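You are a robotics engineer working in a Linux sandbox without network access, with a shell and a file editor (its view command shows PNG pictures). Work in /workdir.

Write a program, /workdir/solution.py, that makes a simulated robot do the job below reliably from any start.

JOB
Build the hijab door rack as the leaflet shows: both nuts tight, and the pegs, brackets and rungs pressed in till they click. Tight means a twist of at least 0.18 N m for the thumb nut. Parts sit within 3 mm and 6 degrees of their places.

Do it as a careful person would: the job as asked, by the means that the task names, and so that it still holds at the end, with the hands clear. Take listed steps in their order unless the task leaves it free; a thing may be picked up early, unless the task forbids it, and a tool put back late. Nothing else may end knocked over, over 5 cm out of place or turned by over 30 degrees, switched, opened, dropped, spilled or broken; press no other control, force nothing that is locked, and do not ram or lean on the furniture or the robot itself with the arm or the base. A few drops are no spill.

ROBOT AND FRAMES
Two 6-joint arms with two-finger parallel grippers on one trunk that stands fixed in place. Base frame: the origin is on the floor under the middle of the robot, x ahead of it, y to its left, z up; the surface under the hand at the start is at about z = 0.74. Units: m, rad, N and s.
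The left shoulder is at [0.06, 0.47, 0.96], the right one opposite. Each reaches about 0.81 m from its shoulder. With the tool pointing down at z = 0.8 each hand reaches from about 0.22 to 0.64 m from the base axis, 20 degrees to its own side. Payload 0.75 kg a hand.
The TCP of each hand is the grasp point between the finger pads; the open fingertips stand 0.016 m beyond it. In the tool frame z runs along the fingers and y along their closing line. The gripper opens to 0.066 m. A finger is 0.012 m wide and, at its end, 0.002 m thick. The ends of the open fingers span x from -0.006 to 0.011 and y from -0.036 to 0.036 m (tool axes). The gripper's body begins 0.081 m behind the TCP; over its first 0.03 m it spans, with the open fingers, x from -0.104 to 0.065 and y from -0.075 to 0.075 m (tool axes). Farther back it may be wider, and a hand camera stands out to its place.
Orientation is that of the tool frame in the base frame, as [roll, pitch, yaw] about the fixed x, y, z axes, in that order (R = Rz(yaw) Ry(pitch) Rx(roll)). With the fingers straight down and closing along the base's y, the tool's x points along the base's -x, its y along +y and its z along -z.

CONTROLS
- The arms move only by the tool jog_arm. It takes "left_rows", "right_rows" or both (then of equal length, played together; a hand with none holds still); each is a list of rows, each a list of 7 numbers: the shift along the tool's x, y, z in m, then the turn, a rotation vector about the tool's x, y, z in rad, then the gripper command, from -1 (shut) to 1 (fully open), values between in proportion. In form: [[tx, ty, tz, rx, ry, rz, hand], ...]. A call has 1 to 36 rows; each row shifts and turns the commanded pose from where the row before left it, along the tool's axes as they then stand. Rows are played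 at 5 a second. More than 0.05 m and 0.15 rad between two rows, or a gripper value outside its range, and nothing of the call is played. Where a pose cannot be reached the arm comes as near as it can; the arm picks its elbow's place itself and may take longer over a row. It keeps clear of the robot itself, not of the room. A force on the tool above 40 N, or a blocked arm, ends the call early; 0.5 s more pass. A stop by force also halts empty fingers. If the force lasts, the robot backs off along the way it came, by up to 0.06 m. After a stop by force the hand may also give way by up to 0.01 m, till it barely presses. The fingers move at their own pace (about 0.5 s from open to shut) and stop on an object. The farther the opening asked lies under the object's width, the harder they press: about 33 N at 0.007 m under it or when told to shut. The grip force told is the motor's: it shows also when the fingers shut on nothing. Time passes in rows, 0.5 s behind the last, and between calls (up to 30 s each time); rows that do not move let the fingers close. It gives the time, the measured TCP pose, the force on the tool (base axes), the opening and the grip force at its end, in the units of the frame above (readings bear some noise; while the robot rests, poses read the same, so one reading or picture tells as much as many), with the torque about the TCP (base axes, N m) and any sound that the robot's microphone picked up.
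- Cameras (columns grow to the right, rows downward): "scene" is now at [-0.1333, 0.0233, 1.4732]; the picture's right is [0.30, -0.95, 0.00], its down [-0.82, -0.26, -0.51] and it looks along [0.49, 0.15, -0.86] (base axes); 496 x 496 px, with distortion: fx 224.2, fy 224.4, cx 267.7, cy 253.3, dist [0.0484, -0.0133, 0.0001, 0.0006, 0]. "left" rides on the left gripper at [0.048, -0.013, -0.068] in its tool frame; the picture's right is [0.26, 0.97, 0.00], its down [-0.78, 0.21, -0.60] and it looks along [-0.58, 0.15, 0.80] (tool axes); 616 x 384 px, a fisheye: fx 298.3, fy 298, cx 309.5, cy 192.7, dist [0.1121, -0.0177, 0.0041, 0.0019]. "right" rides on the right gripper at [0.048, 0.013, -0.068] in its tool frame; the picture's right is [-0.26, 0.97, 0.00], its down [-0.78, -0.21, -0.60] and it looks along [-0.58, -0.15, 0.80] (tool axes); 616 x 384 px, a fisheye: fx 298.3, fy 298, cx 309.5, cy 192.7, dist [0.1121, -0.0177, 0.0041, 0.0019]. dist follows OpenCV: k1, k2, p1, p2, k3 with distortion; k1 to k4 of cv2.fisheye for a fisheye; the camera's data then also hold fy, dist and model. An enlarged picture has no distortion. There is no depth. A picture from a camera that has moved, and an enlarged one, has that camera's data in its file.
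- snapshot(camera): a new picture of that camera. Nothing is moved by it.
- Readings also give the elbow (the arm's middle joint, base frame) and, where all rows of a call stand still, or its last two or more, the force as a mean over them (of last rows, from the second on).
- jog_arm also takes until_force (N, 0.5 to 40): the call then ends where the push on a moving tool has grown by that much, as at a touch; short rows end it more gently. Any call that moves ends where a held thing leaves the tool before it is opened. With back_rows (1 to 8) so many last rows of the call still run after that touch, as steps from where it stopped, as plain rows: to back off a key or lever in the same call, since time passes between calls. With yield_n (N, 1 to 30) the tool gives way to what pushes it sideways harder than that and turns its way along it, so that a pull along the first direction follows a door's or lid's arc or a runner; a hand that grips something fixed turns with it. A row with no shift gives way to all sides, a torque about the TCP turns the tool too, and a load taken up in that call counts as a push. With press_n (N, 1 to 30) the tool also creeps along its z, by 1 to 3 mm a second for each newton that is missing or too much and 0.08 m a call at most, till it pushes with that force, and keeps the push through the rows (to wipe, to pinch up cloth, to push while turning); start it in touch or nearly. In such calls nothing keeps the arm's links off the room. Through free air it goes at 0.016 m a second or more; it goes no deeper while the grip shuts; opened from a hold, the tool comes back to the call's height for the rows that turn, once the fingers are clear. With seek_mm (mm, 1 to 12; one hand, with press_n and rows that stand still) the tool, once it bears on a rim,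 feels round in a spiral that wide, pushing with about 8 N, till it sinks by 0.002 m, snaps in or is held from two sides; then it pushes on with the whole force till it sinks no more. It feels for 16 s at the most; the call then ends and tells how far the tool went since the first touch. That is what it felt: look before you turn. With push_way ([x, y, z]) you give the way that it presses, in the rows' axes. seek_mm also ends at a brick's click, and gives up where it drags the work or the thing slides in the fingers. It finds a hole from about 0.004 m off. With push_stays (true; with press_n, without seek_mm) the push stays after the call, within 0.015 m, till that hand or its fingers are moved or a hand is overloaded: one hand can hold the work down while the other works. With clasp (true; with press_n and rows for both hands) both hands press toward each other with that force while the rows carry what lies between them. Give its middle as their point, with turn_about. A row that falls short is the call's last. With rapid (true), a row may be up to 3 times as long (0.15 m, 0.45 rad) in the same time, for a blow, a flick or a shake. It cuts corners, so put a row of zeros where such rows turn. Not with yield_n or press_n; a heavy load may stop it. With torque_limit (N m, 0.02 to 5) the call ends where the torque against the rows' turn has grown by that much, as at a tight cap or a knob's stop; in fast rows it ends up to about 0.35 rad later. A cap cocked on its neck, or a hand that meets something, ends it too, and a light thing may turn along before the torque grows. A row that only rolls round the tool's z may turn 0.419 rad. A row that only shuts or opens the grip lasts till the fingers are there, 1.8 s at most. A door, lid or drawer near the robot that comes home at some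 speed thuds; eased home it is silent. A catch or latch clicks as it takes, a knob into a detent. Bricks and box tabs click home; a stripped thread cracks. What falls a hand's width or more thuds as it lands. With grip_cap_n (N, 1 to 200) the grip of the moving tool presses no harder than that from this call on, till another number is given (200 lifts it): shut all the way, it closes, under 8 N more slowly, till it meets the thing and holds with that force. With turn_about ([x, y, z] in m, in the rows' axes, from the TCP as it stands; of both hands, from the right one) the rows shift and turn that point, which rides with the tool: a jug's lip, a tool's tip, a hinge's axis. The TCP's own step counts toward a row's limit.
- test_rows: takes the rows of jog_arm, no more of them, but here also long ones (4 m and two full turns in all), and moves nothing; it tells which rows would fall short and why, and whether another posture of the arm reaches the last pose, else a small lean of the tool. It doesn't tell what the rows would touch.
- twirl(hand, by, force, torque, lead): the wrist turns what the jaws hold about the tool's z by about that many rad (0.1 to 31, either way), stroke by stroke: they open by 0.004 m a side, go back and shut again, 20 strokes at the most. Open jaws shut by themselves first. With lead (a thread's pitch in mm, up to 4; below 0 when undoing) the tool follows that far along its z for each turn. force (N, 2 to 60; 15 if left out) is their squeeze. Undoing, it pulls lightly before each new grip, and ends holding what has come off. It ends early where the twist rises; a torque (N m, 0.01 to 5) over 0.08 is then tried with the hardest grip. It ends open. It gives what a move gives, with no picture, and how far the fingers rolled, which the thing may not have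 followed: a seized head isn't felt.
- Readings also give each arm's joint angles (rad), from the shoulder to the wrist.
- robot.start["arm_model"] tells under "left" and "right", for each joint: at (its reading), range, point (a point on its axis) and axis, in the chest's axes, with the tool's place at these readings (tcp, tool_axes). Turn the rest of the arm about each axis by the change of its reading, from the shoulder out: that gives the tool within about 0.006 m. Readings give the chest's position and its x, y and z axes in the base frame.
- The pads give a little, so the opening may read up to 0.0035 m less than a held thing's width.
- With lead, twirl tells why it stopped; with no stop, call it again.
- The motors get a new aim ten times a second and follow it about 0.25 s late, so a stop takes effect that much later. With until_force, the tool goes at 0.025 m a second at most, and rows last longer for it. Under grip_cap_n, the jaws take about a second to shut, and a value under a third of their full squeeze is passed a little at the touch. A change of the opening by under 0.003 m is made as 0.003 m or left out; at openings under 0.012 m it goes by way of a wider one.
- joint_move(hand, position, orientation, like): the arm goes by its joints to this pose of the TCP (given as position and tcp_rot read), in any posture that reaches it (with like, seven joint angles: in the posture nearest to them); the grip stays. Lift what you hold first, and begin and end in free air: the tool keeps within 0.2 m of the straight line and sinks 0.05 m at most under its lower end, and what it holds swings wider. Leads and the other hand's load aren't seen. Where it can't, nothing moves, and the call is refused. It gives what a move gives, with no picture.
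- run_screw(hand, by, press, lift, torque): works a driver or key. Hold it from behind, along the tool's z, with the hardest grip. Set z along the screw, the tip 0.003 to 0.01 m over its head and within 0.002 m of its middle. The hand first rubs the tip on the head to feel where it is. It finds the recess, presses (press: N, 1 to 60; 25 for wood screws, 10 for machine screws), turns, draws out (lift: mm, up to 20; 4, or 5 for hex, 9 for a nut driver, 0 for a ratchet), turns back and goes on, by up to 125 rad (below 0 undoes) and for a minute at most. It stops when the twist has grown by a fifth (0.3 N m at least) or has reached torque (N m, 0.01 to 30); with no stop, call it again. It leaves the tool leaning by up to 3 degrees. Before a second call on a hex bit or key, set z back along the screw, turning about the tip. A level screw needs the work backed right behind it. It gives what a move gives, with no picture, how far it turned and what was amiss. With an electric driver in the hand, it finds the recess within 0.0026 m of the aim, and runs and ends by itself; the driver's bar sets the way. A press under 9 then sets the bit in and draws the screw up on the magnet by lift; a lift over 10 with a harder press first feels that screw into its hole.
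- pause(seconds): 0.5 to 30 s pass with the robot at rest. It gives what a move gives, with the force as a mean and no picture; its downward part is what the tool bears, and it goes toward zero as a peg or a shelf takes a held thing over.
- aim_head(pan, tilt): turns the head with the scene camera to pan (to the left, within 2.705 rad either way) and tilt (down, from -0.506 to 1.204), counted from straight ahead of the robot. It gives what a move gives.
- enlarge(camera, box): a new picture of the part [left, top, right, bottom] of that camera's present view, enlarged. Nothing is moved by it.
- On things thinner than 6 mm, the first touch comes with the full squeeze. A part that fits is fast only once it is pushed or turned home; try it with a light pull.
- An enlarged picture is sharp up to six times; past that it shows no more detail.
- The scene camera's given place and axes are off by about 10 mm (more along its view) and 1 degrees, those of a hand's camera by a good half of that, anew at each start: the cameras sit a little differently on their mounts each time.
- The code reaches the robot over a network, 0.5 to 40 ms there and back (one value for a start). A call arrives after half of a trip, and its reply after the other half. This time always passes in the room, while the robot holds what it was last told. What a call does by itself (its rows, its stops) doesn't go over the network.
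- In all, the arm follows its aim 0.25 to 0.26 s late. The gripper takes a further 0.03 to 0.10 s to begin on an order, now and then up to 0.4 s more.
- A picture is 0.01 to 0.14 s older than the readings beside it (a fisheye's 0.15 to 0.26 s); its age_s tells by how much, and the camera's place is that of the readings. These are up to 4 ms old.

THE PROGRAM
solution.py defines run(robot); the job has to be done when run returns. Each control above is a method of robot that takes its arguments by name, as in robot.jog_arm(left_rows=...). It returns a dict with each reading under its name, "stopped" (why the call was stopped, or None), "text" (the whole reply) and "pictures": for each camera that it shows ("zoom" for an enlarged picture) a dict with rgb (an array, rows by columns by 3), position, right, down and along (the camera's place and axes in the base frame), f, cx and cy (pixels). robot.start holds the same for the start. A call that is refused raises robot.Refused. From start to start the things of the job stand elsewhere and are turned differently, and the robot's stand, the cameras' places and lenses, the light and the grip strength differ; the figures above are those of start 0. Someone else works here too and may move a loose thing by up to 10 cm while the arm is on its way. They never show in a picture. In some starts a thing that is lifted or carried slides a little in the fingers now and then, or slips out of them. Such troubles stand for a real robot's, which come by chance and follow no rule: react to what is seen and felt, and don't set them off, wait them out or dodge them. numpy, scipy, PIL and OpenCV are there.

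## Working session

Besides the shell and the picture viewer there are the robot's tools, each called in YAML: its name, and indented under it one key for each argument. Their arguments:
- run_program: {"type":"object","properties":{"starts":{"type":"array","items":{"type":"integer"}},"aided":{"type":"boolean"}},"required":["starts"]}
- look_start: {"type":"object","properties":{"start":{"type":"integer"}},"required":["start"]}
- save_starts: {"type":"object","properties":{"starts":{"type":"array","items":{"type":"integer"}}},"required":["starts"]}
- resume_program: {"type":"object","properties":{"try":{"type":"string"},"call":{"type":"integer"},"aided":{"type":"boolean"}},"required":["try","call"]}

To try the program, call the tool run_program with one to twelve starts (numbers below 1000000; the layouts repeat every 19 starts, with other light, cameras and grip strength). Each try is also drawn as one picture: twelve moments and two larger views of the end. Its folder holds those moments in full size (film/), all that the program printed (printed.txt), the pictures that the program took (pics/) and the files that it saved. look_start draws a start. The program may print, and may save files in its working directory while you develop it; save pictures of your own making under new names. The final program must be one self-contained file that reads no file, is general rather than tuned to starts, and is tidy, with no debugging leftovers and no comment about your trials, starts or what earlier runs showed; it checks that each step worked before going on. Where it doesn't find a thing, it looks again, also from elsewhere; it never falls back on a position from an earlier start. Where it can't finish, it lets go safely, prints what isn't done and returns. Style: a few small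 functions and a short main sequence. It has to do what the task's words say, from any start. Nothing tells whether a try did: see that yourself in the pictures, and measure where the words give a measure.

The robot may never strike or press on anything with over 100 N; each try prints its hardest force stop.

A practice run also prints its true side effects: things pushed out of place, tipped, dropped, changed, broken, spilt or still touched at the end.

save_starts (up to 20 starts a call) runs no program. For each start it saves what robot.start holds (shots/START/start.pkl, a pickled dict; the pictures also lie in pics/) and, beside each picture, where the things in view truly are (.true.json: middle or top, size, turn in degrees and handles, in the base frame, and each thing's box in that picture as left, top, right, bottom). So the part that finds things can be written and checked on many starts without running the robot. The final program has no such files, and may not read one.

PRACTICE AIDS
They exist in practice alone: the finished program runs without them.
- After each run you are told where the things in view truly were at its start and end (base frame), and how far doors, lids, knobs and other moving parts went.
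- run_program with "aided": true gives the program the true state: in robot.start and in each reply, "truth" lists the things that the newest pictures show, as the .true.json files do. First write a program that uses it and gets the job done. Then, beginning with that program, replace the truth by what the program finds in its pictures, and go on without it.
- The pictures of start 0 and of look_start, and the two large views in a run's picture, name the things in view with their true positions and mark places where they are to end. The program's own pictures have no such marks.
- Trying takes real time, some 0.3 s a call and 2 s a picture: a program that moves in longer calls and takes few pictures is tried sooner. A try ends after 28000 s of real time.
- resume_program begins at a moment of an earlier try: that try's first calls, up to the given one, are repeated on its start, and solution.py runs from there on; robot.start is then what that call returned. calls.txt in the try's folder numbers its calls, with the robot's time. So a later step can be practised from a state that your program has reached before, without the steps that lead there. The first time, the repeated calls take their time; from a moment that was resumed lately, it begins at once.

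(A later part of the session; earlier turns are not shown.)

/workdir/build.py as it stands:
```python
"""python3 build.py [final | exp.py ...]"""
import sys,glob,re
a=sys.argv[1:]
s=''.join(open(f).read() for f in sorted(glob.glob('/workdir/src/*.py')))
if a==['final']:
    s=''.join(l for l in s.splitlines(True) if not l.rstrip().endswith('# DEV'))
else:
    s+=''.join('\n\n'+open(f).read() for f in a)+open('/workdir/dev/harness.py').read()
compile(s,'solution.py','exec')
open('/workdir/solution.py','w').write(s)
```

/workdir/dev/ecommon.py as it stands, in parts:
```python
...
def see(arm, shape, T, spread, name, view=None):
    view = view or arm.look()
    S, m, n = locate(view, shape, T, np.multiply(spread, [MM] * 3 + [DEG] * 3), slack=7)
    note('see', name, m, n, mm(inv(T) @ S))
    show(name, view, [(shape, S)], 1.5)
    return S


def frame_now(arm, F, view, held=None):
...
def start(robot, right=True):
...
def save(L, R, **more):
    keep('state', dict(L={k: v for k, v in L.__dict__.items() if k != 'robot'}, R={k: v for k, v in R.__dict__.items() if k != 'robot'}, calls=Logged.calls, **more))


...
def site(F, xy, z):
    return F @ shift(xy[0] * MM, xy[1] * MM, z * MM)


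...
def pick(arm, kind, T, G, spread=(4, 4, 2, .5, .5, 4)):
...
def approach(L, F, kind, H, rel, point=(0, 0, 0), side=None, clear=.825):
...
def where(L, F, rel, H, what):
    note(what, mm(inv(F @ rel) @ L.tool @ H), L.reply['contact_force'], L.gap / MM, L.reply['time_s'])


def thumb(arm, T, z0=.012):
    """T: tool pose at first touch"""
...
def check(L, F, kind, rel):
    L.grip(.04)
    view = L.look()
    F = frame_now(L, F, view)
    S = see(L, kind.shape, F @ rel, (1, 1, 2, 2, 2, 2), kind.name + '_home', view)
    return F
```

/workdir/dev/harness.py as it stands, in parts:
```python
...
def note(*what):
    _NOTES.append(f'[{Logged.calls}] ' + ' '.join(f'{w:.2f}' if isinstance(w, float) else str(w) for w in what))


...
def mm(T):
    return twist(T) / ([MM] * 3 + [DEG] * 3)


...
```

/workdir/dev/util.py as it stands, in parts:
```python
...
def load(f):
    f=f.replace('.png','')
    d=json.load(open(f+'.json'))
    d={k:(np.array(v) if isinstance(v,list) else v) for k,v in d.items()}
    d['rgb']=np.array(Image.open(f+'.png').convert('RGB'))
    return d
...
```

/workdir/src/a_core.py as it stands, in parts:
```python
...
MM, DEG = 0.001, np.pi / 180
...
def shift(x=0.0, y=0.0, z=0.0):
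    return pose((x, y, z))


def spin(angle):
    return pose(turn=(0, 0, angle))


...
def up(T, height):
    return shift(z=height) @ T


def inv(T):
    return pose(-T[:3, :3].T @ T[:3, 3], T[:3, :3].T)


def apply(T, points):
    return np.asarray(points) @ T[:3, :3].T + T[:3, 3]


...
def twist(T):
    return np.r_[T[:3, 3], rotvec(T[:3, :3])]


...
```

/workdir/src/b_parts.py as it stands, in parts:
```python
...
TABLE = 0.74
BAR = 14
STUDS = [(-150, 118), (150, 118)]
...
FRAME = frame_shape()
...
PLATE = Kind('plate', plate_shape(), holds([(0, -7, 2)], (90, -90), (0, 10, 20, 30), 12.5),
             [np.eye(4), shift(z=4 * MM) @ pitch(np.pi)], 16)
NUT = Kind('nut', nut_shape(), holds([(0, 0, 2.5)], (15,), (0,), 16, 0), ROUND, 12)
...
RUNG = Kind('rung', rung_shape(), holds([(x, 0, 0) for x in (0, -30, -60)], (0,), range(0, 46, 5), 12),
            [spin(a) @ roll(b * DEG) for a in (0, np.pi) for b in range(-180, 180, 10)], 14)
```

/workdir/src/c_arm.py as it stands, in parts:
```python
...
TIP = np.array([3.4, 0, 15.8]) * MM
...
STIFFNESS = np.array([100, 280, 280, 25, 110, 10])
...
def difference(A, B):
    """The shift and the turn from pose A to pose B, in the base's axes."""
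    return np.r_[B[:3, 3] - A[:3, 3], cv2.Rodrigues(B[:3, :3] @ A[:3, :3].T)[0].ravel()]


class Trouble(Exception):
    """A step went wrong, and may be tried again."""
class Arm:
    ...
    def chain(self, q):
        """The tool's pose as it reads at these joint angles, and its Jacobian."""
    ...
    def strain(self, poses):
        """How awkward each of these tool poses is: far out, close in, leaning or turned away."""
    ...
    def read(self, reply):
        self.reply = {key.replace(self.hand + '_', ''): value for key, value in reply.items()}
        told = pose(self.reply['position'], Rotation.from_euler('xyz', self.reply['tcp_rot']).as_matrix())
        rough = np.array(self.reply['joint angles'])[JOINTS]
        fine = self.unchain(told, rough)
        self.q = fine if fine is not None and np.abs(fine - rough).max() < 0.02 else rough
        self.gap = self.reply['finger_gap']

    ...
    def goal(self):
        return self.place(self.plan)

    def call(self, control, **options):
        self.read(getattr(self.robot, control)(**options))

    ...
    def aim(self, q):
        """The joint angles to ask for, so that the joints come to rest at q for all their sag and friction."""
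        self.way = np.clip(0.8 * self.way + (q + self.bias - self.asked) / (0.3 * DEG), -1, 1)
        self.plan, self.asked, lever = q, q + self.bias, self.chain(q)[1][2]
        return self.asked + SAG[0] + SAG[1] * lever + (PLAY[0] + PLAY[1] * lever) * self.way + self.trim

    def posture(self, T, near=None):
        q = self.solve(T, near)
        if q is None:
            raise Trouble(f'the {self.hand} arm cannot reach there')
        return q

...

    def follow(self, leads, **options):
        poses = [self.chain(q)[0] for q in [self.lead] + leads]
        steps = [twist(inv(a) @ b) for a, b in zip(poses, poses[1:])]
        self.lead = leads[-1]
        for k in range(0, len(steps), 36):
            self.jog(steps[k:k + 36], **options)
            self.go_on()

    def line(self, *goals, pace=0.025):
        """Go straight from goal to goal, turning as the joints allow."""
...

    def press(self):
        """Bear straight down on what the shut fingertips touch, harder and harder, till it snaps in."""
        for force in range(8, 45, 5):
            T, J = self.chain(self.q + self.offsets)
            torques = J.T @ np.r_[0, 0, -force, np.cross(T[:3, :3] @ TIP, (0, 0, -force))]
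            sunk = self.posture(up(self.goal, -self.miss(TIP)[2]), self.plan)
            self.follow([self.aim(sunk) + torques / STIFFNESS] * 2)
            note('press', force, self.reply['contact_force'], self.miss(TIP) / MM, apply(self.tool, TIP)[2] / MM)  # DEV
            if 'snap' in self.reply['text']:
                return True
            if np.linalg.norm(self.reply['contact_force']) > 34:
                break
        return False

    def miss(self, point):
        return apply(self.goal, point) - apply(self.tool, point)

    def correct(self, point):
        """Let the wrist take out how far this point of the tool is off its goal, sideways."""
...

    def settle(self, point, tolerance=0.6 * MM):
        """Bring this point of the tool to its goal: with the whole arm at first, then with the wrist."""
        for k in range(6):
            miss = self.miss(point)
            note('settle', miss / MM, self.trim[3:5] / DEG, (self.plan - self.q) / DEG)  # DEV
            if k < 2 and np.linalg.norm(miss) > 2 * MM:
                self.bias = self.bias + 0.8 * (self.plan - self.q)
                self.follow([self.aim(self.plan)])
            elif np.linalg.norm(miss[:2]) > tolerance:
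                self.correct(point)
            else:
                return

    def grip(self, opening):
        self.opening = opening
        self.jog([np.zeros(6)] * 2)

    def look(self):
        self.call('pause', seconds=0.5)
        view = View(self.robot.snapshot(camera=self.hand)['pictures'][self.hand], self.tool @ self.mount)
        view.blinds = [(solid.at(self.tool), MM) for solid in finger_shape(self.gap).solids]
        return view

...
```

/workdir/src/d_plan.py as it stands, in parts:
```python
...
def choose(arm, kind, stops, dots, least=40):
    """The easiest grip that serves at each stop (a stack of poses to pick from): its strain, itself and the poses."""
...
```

```bash
cd /workdir && cat dev/ecommon.py dev/e8.py dev/harness.py
```

```text
def true_pose(t, dz=0):
    return shift(*t['centre'][:2], t['foot_top_z'][0] + dz) @ spin(t['yaw'] * DEG)


def sight(arm, F, first):
    view = arm.look()
    pivot = view.camera
    shape = FRAME.at(inv(pivot) @ F)
    T, m, n = locate(view, shape, pivot, np.repeat([.012, .05], 3) if first else np.repeat([.004, .02], 3), count=6000, slack=7)
    note('sight', m, n, mm(inv(pivot) @ T))
    show('sight', view, [(shape, T)])
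    return T @ inv(pivot) @ F, view


def see(arm, shape, T, spread, name, view=None):
    view = view or arm.look()
    S, m, n = locate(view, shape, T, np.multiply(spread, [MM] * 3 + [DEG] * 3), slack=7)
    note('see', name, m, n, mm(inv(T) @ S))
    show(name, view, [(shape, S)], 1.5)
    return S


def frame_now(arm, F, view, held=None):
    if held:
        view.blinds += [(s.at(held[1]), MM) for s in held[0].solids]
    S, m, n = fit([view], FRAME, F, np.r_[[.003] * 3, [.004] * 3], (8, 4, 2, 1, .8))
    note('frame', m, n, mm(inv(F) @ S))
    show('frame', view, [(FRAME, S)] + ([held] if held else []), 1.5)
    return S


PARK = {'left': shift(.25, .62, 1.05) @ DOWN, 'right': shift(.3, -.42, 1.05) @ DOWN}


def zoom(robot, scene, points):
    uv = scene.pixels(np.array(points))
    middle, half = (uv.max(0) + uv.min(0)) / 2, np.ptp(uv, axis=0).max() / 2
    return robot.enlarge(camera='scene', box=[float(v) for v in np.r_[middle - half, middle + half]])['pictures']['zoom']


def survey_pictures(robot):
    reply = robot.aim_head(pan=.2, tilt=.75)
    picture = reply['pictures'].get('scene') or robot.snapshot(camera='scene')['pictures']['scene']
    scene = View(picture)
    zooms = [zoom(robot, scene, [(x, y + dy, TABLE) for x in (.23, .76) for dy in (-w, w)]) for y, w in ((.21, .23), (.52, .17), (-.1, .19))]
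    keep('survey', dict(scene=picture, zooms=zooms, truth=robot.truth))
    return scene


def start(robot, right=True):
    L, R = Arm(robot, 'left'), Arm(robot, 'right')
    for a in (L, R):
        note('mount', a.find_mount(robot.start['pictures'][a.hand]), mm(a.mount))
        a.travel(PARK[a.hand])
    scene = survey_pictures(robot)
    truth = robot.truth
    g = lambda n, dz=0: [true_pose(t, dz) for t in truth if t['name'] == n]
    F = g('rack frame')[0]
    loose = dict(plate=g('hanging plate'), peg=sorted(g('scarf peg', .011), key=lambda T: T[0, 3]), bracket=g('rung bracket'), rung=g('rung', .009))
    for k, (x, y, z, yaw, tilt) in enumerate([(0, -100, 200, 0, 0), (-60, -40, 130, -50, 0), (-30, -100, 130, 40, 0), (40, -80, 130, 0, -15), (-120, 0, 110, -30, 10), (-60, 20, 150, 10, -20)]):
        p = apply(F, np.array([x, y, z]) * MM)
        L.travel(shift(*p) @ spin(yaw * DEG) @ pitch(tilt * DEG) @ DOWN)
        S, view = sight(L, F, k == 0)
        L.learn(F @ inv(S) @ view.camera)
    G = shift(-.04, .110, .002) @ spin(0) @ pitch(-25 * DEG) @ DOWN @ shift(-.004, 0, -.018)
    L.travel(shift(z=.1) @ F @ G)
    L.line(shift(z=.03) @ F @ G)
    S, view = sight(L, F, False)
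    L.learn(F @ inv(S) @ view.camera)
    L.line(F @ G)
    L.grip(0)
    F2 = shift(.36, .22, TABLE) @ spin(-90 * DEG)
    L.line(F2 @ G, pace=.012)
    L.grip(OPEN)
    L.line(shift(z=.1) @ F2 @ G)
    S, view = sight(L, F2, True)
    F = shift(*S[:2, 3], TABLE) @ spin(heading(S))
    if right:
        L.travel(PARK['left'])
        for k, (x, y, z, yaw, tilt) in enumerate([(.32, .13, .95, 65, -25), (.28, .06, .88, 20, -10), (.36, .10, .87, 90, -25), (.30, .18, .88, 60, -35), (.38, .04, .92, 110, -20), (.27, .05, .86, 90, 0)]):
            R.travel(shift(x, y, z) @ spin(yaw * DEG) @ pitch(tilt * DEG) @ DOWN)
            S, view = sight(R, F, k == 0)
            R.learn(F @ inv(S) @ view.camera)
        R.travel(PARK['right'])
    return L, R, F, loose, scene


def save(L, R, **more):
    keep('state', dict(L={k: v for k, v in L.__dict__.items() if k != 'robot'}, R={k: v for k, v in R.__dict__.items() if k != 'robot'}, calls=Logged.calls, **more))


def restore(robot):
    d = _pickle.loads(_zlib.decompress(_b64.b64decode(STATE)))
    for k in 'LR':
        a = Arm.__new__(Arm)
        a.__dict__.update(d[k], robot=robot)
        d[k] = a
    Logged.calls = d['calls']
    return d


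def site(F, xy, z):
    return F @ shift(xy[0] * MM, xy[1] * MM, z * MM)


def above(T, z):
    return up(T, max(0, z - T[2, 3]))


def lifted(T, h):
    """up, at right angles to the closing line"""
    return pose(unit([0, 0, 1] - T[2, 1] * T[:3, 1]) * h) @ T


def pick(arm, kind, T, G, spread=(4, 4, 2, .5, .5, 4)):
    arm.travel(above(arm.tool, .88))
    arm.travel(up(T @ G, .09))
    arm.opening = kind.width(G) + .018
    arm.line(lifted(T @ G, .03))
    T = see(arm, kind.shape, T, spread, kind.name)
    arm.line(lifted(T @ G, .010))
    arm.settle((0, 0, .012), 1.0 * MM)
    arm.line(T @ G)
    note('at grasp', mm(inv(T @ G) @ arm.tool))
    arm.grip(0)
    note('gap', arm.gap / MM, kind.width(G) / MM, arm.reply['grip_force'], mm(inv(T @ G) @ arm.tool))
    H = inv(arm.tool) @ T
    H[1, 3] = inv(G)[1, 3]
    arm.line(lifted(arm.goal, .025), pace=.008)
    return H


def approach(L, F, kind, H, rel, point=(0, 0, 0), side=None, clear=.825):
    top, shape = kind.touch, kind.shape
    goal = lambda h: up(F @ rel @ inv(H), h)
    stand = goal(top + .018)
    stand = stand @ shift(y=.025 * np.sign((F - stand)[:3, 3] @ stand[:3, 1]))
    ahead = pose(stand[:3, 0] * [-.015, -.015, 0]) @ stand
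    stand = ahead if L.strain(ahead[None])[0] < L.strain(stand[None])[0] + 2 else stand
    high = lambda T: up(T, max(0, clear - apply(T @ H, kind.dots)[:, 2].min()))
    L.line(high(L.goal), high(stand), stand)
    view = L.look()
    H0 = H
    H = inv(L.tool) @ see(L, shape, L.tool @ H, (1.5, 1.5, 1.5, 2, 2, 2), kind.name + '_held', view)
    F = frame_now(L, F, view, (shape, L.tool @ H))
    L.line(goal(top + .018), goal(top + .003))
    L.settle(apply(H, point))
    return F, H


def where(L, F, rel, H, what):
    note(what, mm(inv(F @ rel) @ L.tool @ H), L.reply['contact_force'], L.gap / MM, L.reply['time_s'])


def thumb(arm, T, z0=.012):
    """T: tool pose at first touch"""
    arm.line(up(T, .03))
    arm.grip(0)
    arm.line(up(T, .004))
    arm.settle(TIP, 1.2 * MM)
    arm.line(up(T, -.001), pace=.004)
    note('touch', arm.miss(TIP) / MM, arm.reply['contact_force'], apply(arm.tool, TIP)[2] / MM)
    ok = arm.press()
    arm.line(up(arm.goal, .04), pace=.015)
    return ok


def put(L, F, kind, H, rel, depth=.005, **more):
    F, H = approach(L, F, kind, H, rel, **more)
    where(L, F, rel, H, 'hover')
    for h in (1, -1, -3, -5, -7):
        L.line(up(F @ rel @ inv(H), kind.touch + h * MM), pace=.004)
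        where(L, F, rel, H, f'lowered {h}')
    see(L, kind.shape, L.tool @ H, (1, 1, 2, 2, 2, 2), kind.name + '_in')
    L.grip(L.gap + .014)
    L.line(up(L.goal, .035))
    view = L.look()
    F = frame_now(L, F, view)
    S = see(L, kind.shape, up(F @ rel, .004), (1, 1, 2, 2, 2, 2), kind.name + '_on', view)
    note('lies', mm(inv(F @ rel) @ S))
    return F, S


def check(L, F, kind, rel):
    L.grip(.04)
    view = L.look()
    F = frame_now(L, F, view)
    S = see(L, kind.shape, F @ rel, (1, 1, 2, 2, 2, 2), kind.name + '_home', view)
    return F
def run(robot):
    L, R, F, loose, scene = start(robot)
    save(L, R, F=F, loose=loose)
    dots = apply(F, FRAME.dots())
    for P, xy in zip(loose['peg'][:2], HOLES[::4]):
        _, G, P, S = choose(L, PEG, [P @ PEG.turns, site(F, xy, BAR) @ PEG.turns], dots)
        H = pick(L, PEG, P, G)
        rel = inv(F) @ S
        if xy[0] > 0:
            F, H = approach(L, F, PEG, H, rel, point=(0, 0, -.011))
            for dx, dy in ((1.5, 0), (-1.5, 0), (0, 1.5), (0, -1.5), (-2.5, 0), (0, 2.5)):
                goal = lambda h: up(F @ rel @ shift(dx * MM, dy * MM) @ inv(H), h * MM)
                L.line(goal(22), goal(14))
                L.settle(apply(H, (0, 0, -.011)))
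                where(L, F, rel, H, f'try {dx} {dy}')
                for k in range(4):
                    L.follow([L.unchain(up(L.chain(L.lead)[0], -.002), L.lead)])
                    where(L, F, rel, H, '   step')
                L.line(goal(25))
                F = frame_now(L, F, L.look(), (PEG.shape, L.tool @ H))
        F, S = put(L, F, PEG, H, rel, point=(0, 0, -.011))
        thumb(L, up(F @ rel, .005) @ holds([(0, 0, 50)], (0,), (0,), 15.8)[0])
        F = check(L, F, PEG, rel)
    L.travel(PARK['left'])
    save(L, R, F=F, loose=loose)
    B = sorted(loose['bracket'], key=lambda T: np.linalg.norm(T[:2, 3] - R.points[0, :2]))
    for k, xy in enumerate([(150, 35), (-150, 35)]):
        P, arm = B.pop(0), R
        dots = np.concatenate([apply(F, FRAME.dots())] + [apply(T, BRACKET.dots) for T in B] + [apply(T, RUNG.dots) for T in loose['rung']])
        seat = site(F, xy, BAR) @ BRACKET.turns
        if k:
            stage = np.array([F @ shift(x * MM, y * MM) @ spin(a * DEG) for x in (90, 60, 30, 0) for y in (-75, -45, -15) for a in range(0, 360, 15)])
            _, G, P, S = choose(R, BRACKET, [P @ BRACKET.turns, stage], dots)
            H = pick(R, BRACKET, P, G)
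            R.line(up(R.goal, .06), up(S @ inv(H), .08), up(S @ inv(H), .015))
            H = inv(R.tool) @ see(R, BRACKET.shape, R.tool @ H, (1.5, 1.5, 1.5, 2, 2, 2), 'bracket_held')
            R.line(up(S @ inv(H), -.001), pace=.005)
            where(R, S, np.eye(4), H, 'set down')
            P = R.tool @ H
            R.grip(R.gap + .014)
            R.line(up(R.goal, .08))
            R.travel(PARK['right'])
            arm = L
        _, G, P, S = choose(arm, BRACKET, [P @ BRACKET.turns, seat], dots)
        H = pick(arm, BRACKET, P, G)
        rel = inv(F) @ S
        F, S = put(arm, F, BRACKET, H, rel)
        T = np.array([up(F @ rel, .004) @ t @ h for t in BRACKET.turns for h in holds([(0, 0, 28)], (0,), range(0, 31, 5), 15.8)])
        thumb(arm, T[np.argmin(arm.strain(T))])
        F = check(arm, F, BRACKET, rel)
        arm.travel(above(arm.tool, .9))
        arm.travel(PARK[arm.hand])
        save(L, R, F=F, loose=loose)
    P = max(loose['rung'], key=lambda T: T[1, 3])
    _, G, P, S = choose(L, RUNG, [P @ RUNG.turns, site(F, (0, 35), BAR + 32.3) @ RUNG.turns], dots[:10])
    H = pick(L, RUNG, P, G, (3, 3, 1, .5, .5, 1))
    rel = inv(F) @ S
    F, S = put(L, F, RUNG, H, rel)
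    for x in (-128, 128):
        thumb(L, site(F, (x, 35), BAR + 32.3 + 6 + 5) @ holds([(0, 0, 0)], (90,), (0,), 15.8)[0])
    F = check(L, F, RUNG, rel)
    save(L, R, F=F, loose=loose)


import pickle as _pickle, traceback as _tb, base64 as _b64, zlib as _zlib
np.set_printoptions(linewidth=200, suppress=True, precision=2)
_NOTES = []


def note(*what):
    _NOTES.append(f'[{Logged.calls}] ' + ' '.join(f'{w:.2f}' if isinstance(w, float) else str(w) for w in what))


def show(name, view, items, scale=1.0, box=None):
    im = (255 * (np.ascontiguousarray(view.rgb) / 255.) ** 0.7).astype(np.uint8)
    im = cv2.resize(im, None, fx=scale, fy=scale, interpolation=cv2.INTER_CUBIC)
    for k, (shape, T) in enumerate(items):
        p, _ = view.samples(shape, T, 6.0 / scale)
        for u, v in (view.pixels(apply(T, p)) + 0.5) * scale - 0.5:
            cv2.circle(im, (int(round(u * 16)), int(round(v * 16))), 10, [(0, 255, 0), (255, 0, 255), (0, 255, 255)][k % 3], -1, cv2.LINE_AA, 4)
    cv2.imwrite(f'v{Logged.calls:04d}_{name}.jpg', im[..., ::-1], [cv2.IMWRITE_JPEG_QUALITY, 92])


def mm(T):
    return twist(T) / ([MM] * 3 + [DEG] * 3)


def keep(name, thing):
    _pickle.dump(thing, open(f'k{Logged.calls:04d}_{name}.pkl', 'wb'))


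class Logged:
    calls = 0

    def __init__(self, robot):
        self.robot, self.start, self.Refused, self.log = robot, robot.start, robot.Refused, []
        self.truth = robot.start.get('truth')

    def __getattr__(self, name):
        if name.startswith('_'):

        def call(**args):
            try:
                reply = getattr(self.robot, name)(**args)
            except self.Refused as e:
                note('REFUSED', name, e)
                raise
            Logged.calls += 1
            self.truth = reply.get('truth') or self.truth
            self.log.append((Logged.calls, name, args, {k: v for k, v in reply.items() if k != 'pictures'}))
            known = ('time_s', 'left_', 'right_', 'chest', 'head pan', 'left joints', 'right joints')
            extra = [l for l in reply['text'].split('\n') if l.strip() and not l.startswith(known)]
            if name not in ('snapshot', 'enlarge') and (extra or reply['stopped']):
                note('  >>', name, reply['stopped'], extra)
            return reply
        return call

    def __getstate__(self):
        return {}

    def __setstate__(self, s):
        pass


_run = run


def run(robot):
    robot = Logged(robot)
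    try:
        _run(robot)
    except BaseException:
        note(_tb.format_exc())
        print(_tb.format_exc()[-90:])
    finally:
        open('notes.txt', 'w').write('\n'.join(_NOTES) + '\n')
        _pickle.dump(robot.log, open('log.pkl', 'wb'))
```

```bash
cd /workdir; ls runs; ls start0 start0/pics; cat dev/e4.py; cat dev/t1.py
```

```text
002_start1
003_start0
004_start0
005_start0
006_start0
007_start0
008_start0
008_start10
009_start10
010_start10
011_start0
012_start0
013_start0
014_start0
015_start0
016_start0
017_start0
017_start10
017_start3
018_start0
019_start0
020_start1
020_start13
021_start1
022_start1
023_start18
023_start6
024_start1
start0:
pics

start0/pics:
000_left.json
000_left.png
000_right.json
000_right.png
000_scene.json
000_scene.png
def run(robot):
    plates = [true_pose(robot, 'hanging plate', k) for k in (0, 1)]
    L, R, F = start(robot)
    save(L, R, F=F, plates=plates)
    for P, (x, y) in zip(plates, STUDS):
        H = pick(L, PLATE, P, hold((0, -7, 2), 90, 10, (3.5, 12)), 44, 'plate')
        rel = shift(x * MM, (y + 9) * MM, BAR * MM)
        F, H = approach(L, F, PLATE, H, rel, 16, 'plate', (0, -.009, 0))
        where(L, F, rel, H, 'hover')
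        L.jog([np.zeros(6)] * 3, press_n=8, seek_mm=4, push_way=list(-L.tool[2, :3]))
        where(L, F, rel, H, 'sought')
        view = L.look()
        see(L, PLATE, L.tool @ H, (1, 1, 2, 2, 2, 2), 'plate_on', view)
        L.grip(.04)
        L.jog([[*(L.tool[2, :3] * .02), 0, 0, 0]] * 2)
        L.call('pause', seconds=.5)
        L.travel(up(L.tool, 2))
        view = L.look()
        F = frame_now(L, F, view)
        see(L, PLATE, F @ rel, (1, 1, 2, 2, 2, 2), 'plate_on', view)
        save(L, R, F=F)
    H = pick(L, NUT, shift(.32, .421, TABLE), hold((0, 0, 1.5), 0, 0, (0, 16)), 46, 'nut', (4, 4, 1, .5, .5, 10))
    rel = shift(-.150, .118, .018) @ spin(np.pi / 2)
    F, H = approach(L, F, NUT, H, rel, 12, 'nut')
    where(L, F, rel, H, 'hover')
    save(L, R, F=F, H=H, rel=rel)
    L.jog([np.zeros(6)] * 3, press_n=8, seek_mm=4)
    where(L, F, rel, H, 'sought')
    view = L.look()
    see(L, NUT, L.tool @ H, (1, 1, 2, 2, 2, 2), 'nut_on', view)
    save(L, R, F=F, H=H, rel=rel)
    for k in range(4):
        L.call('twirl', hand='left', by=25, torque=.25, lead=1)
        where(L, F, rel, H, 'twirled')
        view = L.look()
        see(L, NUT, F @ rel, (1, 1, 6, 2, 2, 10), 'nut_on', view)
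import sys,pickle,json,glob,time
exec(open('/workdir/solution.py').read().split('_run = run')[0])
class Rb: pass
lean=lambda T:int(round(np.arccos(-T[2,2])/DEG))
for s in range(19):
    r=Rb(); r.start=pickle.load(open(f'/workdir/shots/{s}/start.pkl','rb'))
    th={}
    for f in glob.glob(f'/workdir/shots/{s}/pics/*.true.json'):
        for t in json.load(open(f))['things']: th[(t['name'],tuple(t['centre']))]=t
    g=lambda n,dz=0:[shift(*t['centre'][:2],t['foot_top_z'][0]+dz)@spin(t['yaw']*DEG) for t in th.values() if t['name']==n]
    L,R=Arm(r,'left'),Arm(r,'right'); F=shift(.36,.22,TABLE)@spin(-90*DEG)
    B=g('rung bracket'); U=sorted(g('rung',.009),key=lambda T:-T[1,3])
    fixed=[apply(F,FRAME.dots())]+[apply(T,RUNG.dots) for T in U]+[apply(F@shift(x*MM,y*MM,BAR*MM),PEG.dots) for x,y in HOLES]; t=time.time(); out=''
    stage=np.array([F@shift(x*MM,y*MM)@spin(a*DEG) for x in (90,60,30,0) for y in (-75,-45,-15) for a in range(0,360,15)])
    for x,y in [(150,-95),(150,-30),(150,35),(-150,35),(-150,-30),(-150,-95)]:
        seat=F@shift(x*MM,y*MM,BAR*MM)
        dots=lambda k:np.concatenate(fixed+[apply(T,BRACKET.dots) for j,T in enumerate(B) if j!=k])
        c=[(choose(R,BRACKET,[b@BRACKET.turns,seat@BRACKET.turns],dots(k),8),k) for k,b in enumerate(B)]
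        c=[x for x in c if x[0]]; tag='D'
        if not c:
            c=[(choose(R,BRACKET,[b@BRACKET.turns,stage],dots(k)),k) for k,b in enumerate(B)]
            c=[x for x in c if x[0]]; tag='S'
        if not c: out+=' NONE'; break
        (st,G,P,Q),k=min(c,key=lambda x:x[0][0]); d=dots(k); B.pop(k)
        out+=f' | {tag}{st:.0f} l{lean(P@G)} w{BRACKET.width(G)/MM:.0f}'
        if tag=='S':
            c=choose(L,BRACKET,[Q@BRACKET.turns,seat@BRACKET.turns],d); out+=f' {Q[0,3]:.2f},{Q[1,3]:.2f}>'+(f'l{lean(Q@c[1])}w{BRACKET.width(c[1])/MM:.0f}' if c else 'NONE')
        fixed.append(apply(seat,BRACKET.dots))
    print(s,round(time.time()-t,1),out)
```

View /workdir/start0/pics/000_scene.png

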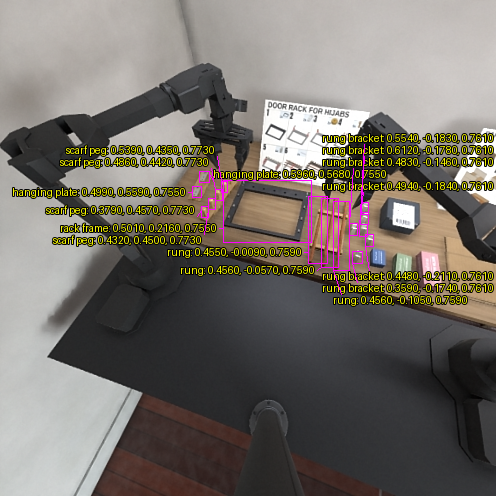

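```bash
cd /workdir && grep -E "hover|lowered|lies|press|touch|snap" runs/023_start6/notes.txt | cut -c1-170 | head -40; cat runs/019_start0/printed.txt | head -20; ls runs/019_start0 | head -30
```

```text
[69] hover [-0.35 -0.19 13.32  0.01 -0.23 -0.07] [1.5, -0.7, 1.8] 19.50 73.20
[70] lowered 1 [-0.14  0.   10.93 -0.01 -0.23 -0.19] [0.4, -0.9, 1.4] 19.50 73.90
[71] lowered -1 [-0.35 -0.18  9.53 -0.01 -0.29 -0.21] [0.3, -0.4, 3.1] 19.50 74.70
[72] lowered -3 [-0.3   0.06  8.54  0.1  -0.28 -0.21] [-0.8, -1.0, 5.1] 19.50 75.40
[73] lowered -5 [ 0.37  0.1   7.85  0.1  -0.28 -0.21] [-1.4, 0.1, 6.6] 19.50 76.10
[74] lowered -7 [ 0.34  0.09  6.13  0.09 -0.4  -0.23] [-1.6, 0.9, 7.7] 19.50 76.80
[80] lies [-0.09 -0.16  6.44  0.15  0.11 -1.72]
[84] touch [-1.01  0.23 -1.64] [-0.2, -0.3, 7.0] 809.97
[85] press 8 [2.3, 0.0, 8.2] [-0.95  0.13  0.4 ] 809.58
[86] press 13 [0.8, -0.9, 9.7] [-0.31 -0.41  0.47] 809.11
[87] press 18 [1.0, 0.2, 14.2] [-0.22 -0.6   0.99] 808.12
[88]   >> jog_arm None ['heard: snap']
[88] press 23 [0.1, 0.5, 16.6] [ 1.11 -0.28  4.26] 803.86
[205] hover [-0.45 -0.19 11.49  0.03  0.01  0.18] [1.4, -0.4, 1.4] 19.50 180.90
[206] lowered 1 [ 0.16 -0.39 11.36 -0.03 -0.22  0.15] [0.1, -0.5, 1.9] 19.50 181.60
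[207] lowered -1 [ 0.79 -0.42 10.05 -0.03 -0.28  0.14] [0.4, 0.1, 2.1] 19.50 182.30
[208] lowered -3 [ 0.55 -0.24  9.15 -0.03 -0.27  0.14] [-0.3, 0.8, 3.8] 19.50 183.00
[209] lowered -5 [ 0.78 -0.31  8.05 -0.03 -0.39  0.12] [-0.2, 0.9, 5.9] 19.50 183.80
[210] lowered -7 [ 1.66 -0.46  7.44 -0.03 -0.5   0.12] [-1.5, 1.3, 6.7] 19.50 184.50
[216] lies [ 0.14  0.12  8.09  0.2   1.48 -1.  ]
[221] touch [-0.37  1.89 -2.88] [1.9, -1.3, 4.6] 811.15
[222] press 8 [2.0, -2.2, 6.9] [1.12 0.46 0.91] 810.23
[223] press 13 [1.5, -2.7, 10.4] [ 0.98 -0.49  0.86] 809.38
[224] press 18 [-0.7, -0.7, 16.1] [ 1.35 -0.51  1.39] 807.98
[225]   >> jog_arm None ['heard: snap']
[225] press 23 [-2.2, 1.7, 18.0] [ 1.91 -0.85  3.95] 804.03
calls.txt
film
film.png
k0133_state.pkl
k0136_state.pkl
k0139_state.pkl
log.pkl
notes.txt
pics
printed.txt
solution.py
v0133_nut_on.jpg
v0136_nut_on.jpg
v0139_nut_on.jpg
```

```bash
cd /workdir && python3 - <<'E'
import json,glob
for s in (0,6):
    th={}
    for f in glob.glob(f'shots/{s}/pics/*.true.json'):
        for t in json.load(open(f))['things']: th[(t['name'],tuple(t['centre']))]=t
    seen=set()
    for t in th.values():
        if t['name'] not in seen:
            seen.add(t['name']); print({k:v for k,v in t.items() if k not in('box',)})
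E
python3 - <<'E'
import pickle,glob,cv2,numpy as np
for f in glob.glob('/workdir/runs/020_start1/k*_gripper.pkl'):
    d=pickle.load(open(f,'rb')); print(f,type(d), d.keys() if isinstance(d,dict) else len(d))
E
```

```text
{'name': 'rack frame', 'centre': [0.501, 0.216, 0.755], 'size': [0.328, 0.27, 0.03], 'yaw': -87.0, 'tilt': 0, 'foot_top_z': [0.74, 0.77]}
{'name': 'hanging plate', 'centre': [0.499, 0.559, 0.755], 'size': [0.024, 0.066, 0.004], 'yaw': -85.0, 'tilt': 0, 'foot_top_z': [0.753, 0.757]}
{'name': 'rung bracket', 'centre': [0.448, -0.211, 0.761], 'size': [0.016, 0.026, 0.042], 'yaw': -89.0, 'tilt': 0, 'foot_top_z': [0.74, 0.782]}
{'name': 'rung', 'centre': [0.455, -0.009, 0.759], 'size': [0.344, 0.018, 0.018], 'yaw': 1.0, 'tilt': 0, 'foot_top_z': [0.75, 0.768]}
{'name': 'scarf peg', 'centre': [0.379, 0.457, 0.773], 'size': [0.021, 0.021, 0.061], 'yaw': 82.0, 'tilt': 0, 'foot_top_z': [0.743, 0.804]}
{'name': 'rack frame', 'centre': [0.464, 0.217, 0.755], 'size': [0.328, 0.27, 0.03], 'yaw': -96.0, 'tilt': 0, 'foot_top_z': [0.74, 0.77]}
{'name': 'hanging plate', 'centre': [0.489, 0.575, 0.755], 'size': [0.024, 0.066, 0.004], 'yaw': -94.0, 'tilt': 0, 'foot_top_z': [0.753, 0.757]}
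{'name': 'rung bracket', 'centre': [0.33, -0.185, 0.761], 'size': [0.016, 0.026, 0.042], 'yaw': -101.0, 'tilt': 0, 'foot_top_z': [0.74, 0.782]}
{'name': 'rung', 'centre': [0.438, -0.006, 0.759], 'size': [0.344, 0.018, 0.018], 'yaw': 3.0, 'tilt': 0, 'foot_top_z': [0.75, 0.768]}
{'name': 'scarf peg', 'centre': [0.368, 0.442, 0.773], 'size': [0.021, 0.021, 0.061], 'yaw': 93.0, 'tilt': 0, 'foot_top_z': [0.743, 0.804]}
/workdir/runs/020_start1/k0060_gripper.pkl <class 'tuple'> 2
/workdir/runs/020_start1/k0058_gripper.pkl <class 'tuple'> 2
```

```bash
cd /workdir && python3 - <<'E'
import re
s=open('src/c_arm.py').read()
s=s.replace('''    def follow(self, leads, **options):
        poses = [self.chain(q)[0] for q in [self.lead] + leads]
        steps = [twist(inv(a) @ b) for a, b in zip(poses, poses[1:])]
        self.lead = leads[-1]
''','''    def follow(self, leads, **options):
        poses = [self.chain(self.lead)[0]]
        for q in leads:
            count = int(np.linalg.norm(difference(poses[-1], self.chain(q)[0]) / np.repeat([0.045, 0.135], 3))) + 1
            poses += [self.chain(between)[0] for between in np.linspace(self.lead, q, count + 1)[1:]]
            self.lead = q
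        steps = [twist(inv(a) @ b) for a, b in zip(poses, poses[1:])]
''')
a=s.index('    def press(self):'); b=s.index('    def miss(self, point):')
s=s[:a]+'''    def bear(self, force, point):
        """Push straight down with about this force at this point of the tool, as far down as it now is."""
        T, J = self.chain(self.q + self.offsets)
        torques = J.T @ np.r_[0, 0, -force, np.cross(T[:3, :3] @ point, (0, 0, -force))]
        sunk = self.posture(up(self.goal, -self.miss(point)[2]), self.plan)
        self.follow([self.aim(sunk) + torques / STIFFNESS] * 2)

    def press(self, travel):
        """Bear down on what the shut fingertips touch, harder and harder, till it snaps in."""
        floor = apply(self.tool, TIP)[2] - travel
        for force in range(8, 45, 5):
            self.bear(force, TIP)
            note('press', force, self.reply['contact_force'], self.miss(TIP) / MM, apply(self.tool, TIP)[2] / MM)  # DEV
            snapped = 'heard' in self.reply['text']
            astray = np.linalg.norm(self.miss(TIP)[:2]) > 4 * MM or apply(self.tool, TIP)[2] < floor
            if snapped or astray or np.linalg.norm(self.reply['contact_force']) > 34:
                break
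        self.bear(0, TIP)
        return snapped

'''+s[b:]
a=s.index('    def settle(self'); b=s.index('    def grip(self')
s=s[:a]+'''    def settle(self, point, tolerance=0.6 * MM):
        """Bring this point of the tool over its goal: with the whole arm if it is far off, else with the wrist."""
        for k in range(6):
            miss = self.miss(point)
            note('settle', miss / MM, self.trim[3:5] / DEG, (self.plan - self.q) / DEG)  # DEV
            if k < 2 and np.linalg.norm(miss) > 3 * MM:
                self.bias = self.bias + 0.7 * (self.plan - self.q)
                self.follow([self.aim(self.plan)])
            elif np.linalg.norm(miss[:2]) > tolerance:
                self.correct(point)
            else:
                return

'''+s[b:]
open('src/c_arm.py','w').write(s)

s=open('dev/ecommon.py').read()
a=s.index('def thumb('); b=s.index('def check(')
s=s[:a]+'''def thumb(arm, T, travel=.012):
    """T: tool pose at first touch"""
    arm.line(up(T, .03))
    arm.grip(0)
    arm.line(up(T, .004))
    arm.settle(TIP, 1.2 * MM)
    arm.line(up(T, -.001), pace=.004)
    note('touch', arm.miss(TIP) / MM, arm.reply['contact_force'], apply(arm.tool, TIP)[2] / MM)
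    ok = arm.press(travel)
    arm.line(up(arm.goal, .04), pace=.015)
    return ok


def put(L, F, kind, H, rel, point=(0, 0, 0), levels=(-1, -3, -5, -7), sunk=1.5, release=True, **more):
    for attempt in range(5):
        F, H = approach(L, F, kind, H, rel, point=point, **more)
        where(L, F, rel, H, 'hover')
        for h in levels:
            L.line(up(F @ rel @ inv(H), kind.touch + h * MM), pace=.004)
            where(L, F, rel, H, f'lowered {h}')
        if (L.tool @ H)[2, 3] - (F @ rel)[2, 3] < kind.touch - sunk * MM:
            break
        L.line(up(F @ rel @ inv(H), kind.touch + .006))
    else:
        raise Trouble('not in')
    if not release:
        return F, H
    see(L, kind.shape, L.tool @ H, (1, 1, 2, 2, 2, 2), kind.name + '_in')
    L.grip(L.gap + .014)
    L.line(up(L.goal, .035))
    view = L.look()
    F = frame_now(L, F, view)
    S = see(L, kind.shape, up(F @ rel, .004), (1, 1, 2, 2, 2, 2), kind.name + '_on', view)
    note('lies', mm(inv(F @ rel) @ S))
    return F, S


'''+s[b:]
s=s.replace("goal(top + .003))","goal(top + .002))")
open('dev/ecommon.py','w').write(s)

s=open('dev/e8.py').read()
a=s.index("    dots = apply(F, FRAME.dots())\n    for P, xy"); b=s.index("    B = sorted(")
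s=s[:a]+s[b:]
s=s.replace("thumb(arm, T[np.argmin(arm.strain(T))])","thumb(arm, T[np.argmin(arm.strain(T))])")
s=s.replace("F, S = put(L, F, RUNG, H, rel)","F, S = put(L, F, RUNG, H, rel, sunk=-9)")
open('dev/e8.py','w').write(s)
E
cat > dev/e11.py <<'E'
def run(robot):
    L, R, F, loose, scene = start(robot, right=False)
    dots = apply(F, FRAME.dots())
    nuts = {0: (.32, .421), 6: (.318, .528), 18: (.318, .516)}
    N = shift(*min(nuts.values(), key=lambda p: 0), TABLE)
    P = min(loose['plate'], key=lambda T: T[0, 3])
    xy = STUDS[0]
    _, G, P, S = choose(L, PLATE, [P @ PLATE.turns, site(F, (xy[0], xy[1] + 9), BAR) @ PLATE.turns], dots)
    H = pick(L, PLATE, P, G)
    rel = inv(F) @ S
    F, S = put(L, F, PLATE, H, rel, point=(0, -.009, 0), levels=(-1, -4, -8, -12, -15), sunk=8)
    rel = site(np.eye(4), xy, BAR + 4) @ spin(np.pi / 2)
    G = NUT.grips[0]
    H = pick(L, NUT, N @ spin(-15 * DEG), G, (4, 4, 1, .5, .5, 10))
    rel = rel @ spin(-15 * DEG)
    F, H = put(L, F, NUT, H, rel, levels=(-1, -3, -5, -7), release=False)
    save(L, R, F=F, H=H, rel=rel, loose=loose)
    for k in range(5):
        L.call('twirl', hand='left', by=25, torque=.25, lead=1)
        where(L, F, rel, H, 'twirled')
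        view = L.look()
        see(L, NUT.shape, F @ rel, (1, 1, 6, 2, 2, 10), 'nut_on', view)
        if 'twist' in L.reply['text']:
            break
E
python3 build.py dev/ecommon.py dev/e8.py
```

```text
(no output)
```

run_program:
  starts: [0,1]
  aided: true

```text
start 0: the program ran to its end; ended at 253 s after 236 calls; force stops 0; side effects: none; picture: runs/025_start0/film.png
truly, at the start (base frame, m): rack frame middle [0.501, 0.216, 0.755], turned -87.0 degrees; hanging plate middle [0.499, 0.559, 0.755], turned -85.0 degrees; hanging plate middle [0.596, 0.568, 0.755], turned -85.0 degrees; rung bracket middle [0.448, -0.211, 0.761], turned -89.0 degrees; rung bracket middle [0.359, -0.174, 0.761], turned -100.0 degrees; rung bracket middle [0.494, -0.184, 0.761], turned -83.0 degrees; rung bracket middle [0.483, -0.146, 0.761], turned -86.0 degrees; rung bracket middle [0.612, -0.178, 0.761], turned -90.0 degrees; rung bracket middle [0.554, -0.183, 0.761], turned -98.0 degrees; rung middle [0.455, -0.009, 0.759], turned 1.0 degrees; rung middle [0.456, -0.057, 0.759], turned 1.0 degrees; rung middle [0.456, -0.105, 0.759], turned 1.0 degrees; scarf peg middle [0.379, 0.457, 0.773], turned 82.0 degrees; scarf peg middle [0.432, 0.45, 0.773], turned 82.0 degrees; scarf peg middle [0.486, 0.442, 0.773], turned 82.0 degrees; scarf peg middle [0.539, 0.435, 0.773], turned 82.0 degrees
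truly, at the end (base frame, m): rack frame middle [0.361, 0.225, 0.755], turned -89.0 degrees; hanging plate middle [0.499, 0.559, 0.755], turned -85.0 degrees; rung bracket middle [0.395, 0.375, 0.775], turned 91.0 degrees; rung bracket middle [0.398, 0.075, 0.775], turned -89.0 degrees; rung bracket middle [0.494, -0.184, 0.761], turned -83.0 degrees; rung bracket middle [0.483, -0.146, 0.761], turned -86.0 degrees; rung bracket middle [0.612, -0.178, 0.761], turned -90.0 degrees; rung bracket middle [0.554, -0.183, 0.761], turned -98.0 degrees; rung middle [0.396, 0.225, 0.786], turned -89.0 degrees; rung middle [0.455, -0.056, 0.759], turned 0.0 degrees; rung middle [0.456, -0.104, 0.759], turned 0.0 degrees; scarf peg middle [0.379, 0.457, 0.773], turned 82.0 degrees; scarf peg middle [0.432, 0.45, 0.773], turned 82.0 degrees; scarf peg middle [0.486, 0.442, 0.773], turned 82.0 degrees; scarf peg middle [0.539, 0.435, 0.773], turned 82.0 degrees; scarf peg middle [0.593, 0.427, 0.773], turned 82.0 degrees

start 1: the program ran to its end; ended at 246 s after 228 calls; force stops 0; side effects: none; picture: runs/025_start1/film.png
truly, at the start (base frame, m): rack frame middle [0.461, 0.211, 0.755], turned -89.0 degrees; hanging plate middle [0.466, 0.555, 0.755], turned -93.0 degrees; hanging plate middle [0.564, 0.549, 0.755], turned -93.0 degrees; rung bracket middle [0.307, -0.131, 0.761], turned -65.0 degrees; rung bracket middle [0.453, -0.204, 0.761], turned -71.0 degrees; rung bracket middle [0.513, -0.188, 0.761], turned -54.0 degrees; rung bracket middle [0.457, -0.157, 0.761], turned -98.0 degrees; rung bracket middle [0.59, -0.182, 0.761], turned -78.0 degrees; rung bracket middle [0.576, -0.132, 0.761], turned -87.0 degrees; rung middle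 [0.462, 0.008, 0.759], turned -1.0 degrees; rung middle [0.461, -0.04, 0.759], turned -1.0 degrees; rung middle [0.46, -0.088, 0.759], turned -1.0 degrees; scarf peg middle [0.397, 0.435, 0.773], turned 91.0 degrees; scarf peg middle [0.451, 0.436, 0.773], turned 91.0 degrees; scarf peg middle [0.505, 0.436, 0.773], turned 91.0 degrees; scarf peg middle [0.559, 0.437, 0.773], turned 91.0 degrees
truly, at the end (base frame, m): rack frame middle [0.362, 0.224, 0.755], turned -90.0 degrees; hanging plate middle [0.466, 0.555, 0.755], turned -93.0 degrees; hanging plate middle [0.564, 0.549, 0.755], turned -93.0 degrees; rung bracket middle [0.398, 0.074, 0.775], turned -90.0 degrees; rung bracket middle [0.397, 0.374, 0.775], turned 90.0 degrees; rung bracket middle [0.513, -0.188, 0.761], turned -54.0 degrees; rung bracket middle [0.457, -0.157, 0.761], turned -98.0 degrees; rung bracket middle [0.59, -0.182, 0.761], turned -78.0 degrees; rung bracket middle [0.576, -0.132, 0.761], turned -87.0 degrees; rung middle [0.397, 0.224, 0.786], turned -90.0 degrees; rung middle [0.461, -0.04, 0.759], turned -1.0 degrees; rung middle [0.46, -0.088, 0.759], turned -1.0 degrees; scarf peg middle [0.397, 0.435, 0.773], turned 91.0 degrees; scarf peg middle [0.451, 0.436, 0.773], turned 91.0 degrees; scarf peg middle [0.505, 0.436, 0.773], turned 91.0 degrees; scarf peg middle [0.559, 0.437, 0.773], turned 91.0 degrees
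```

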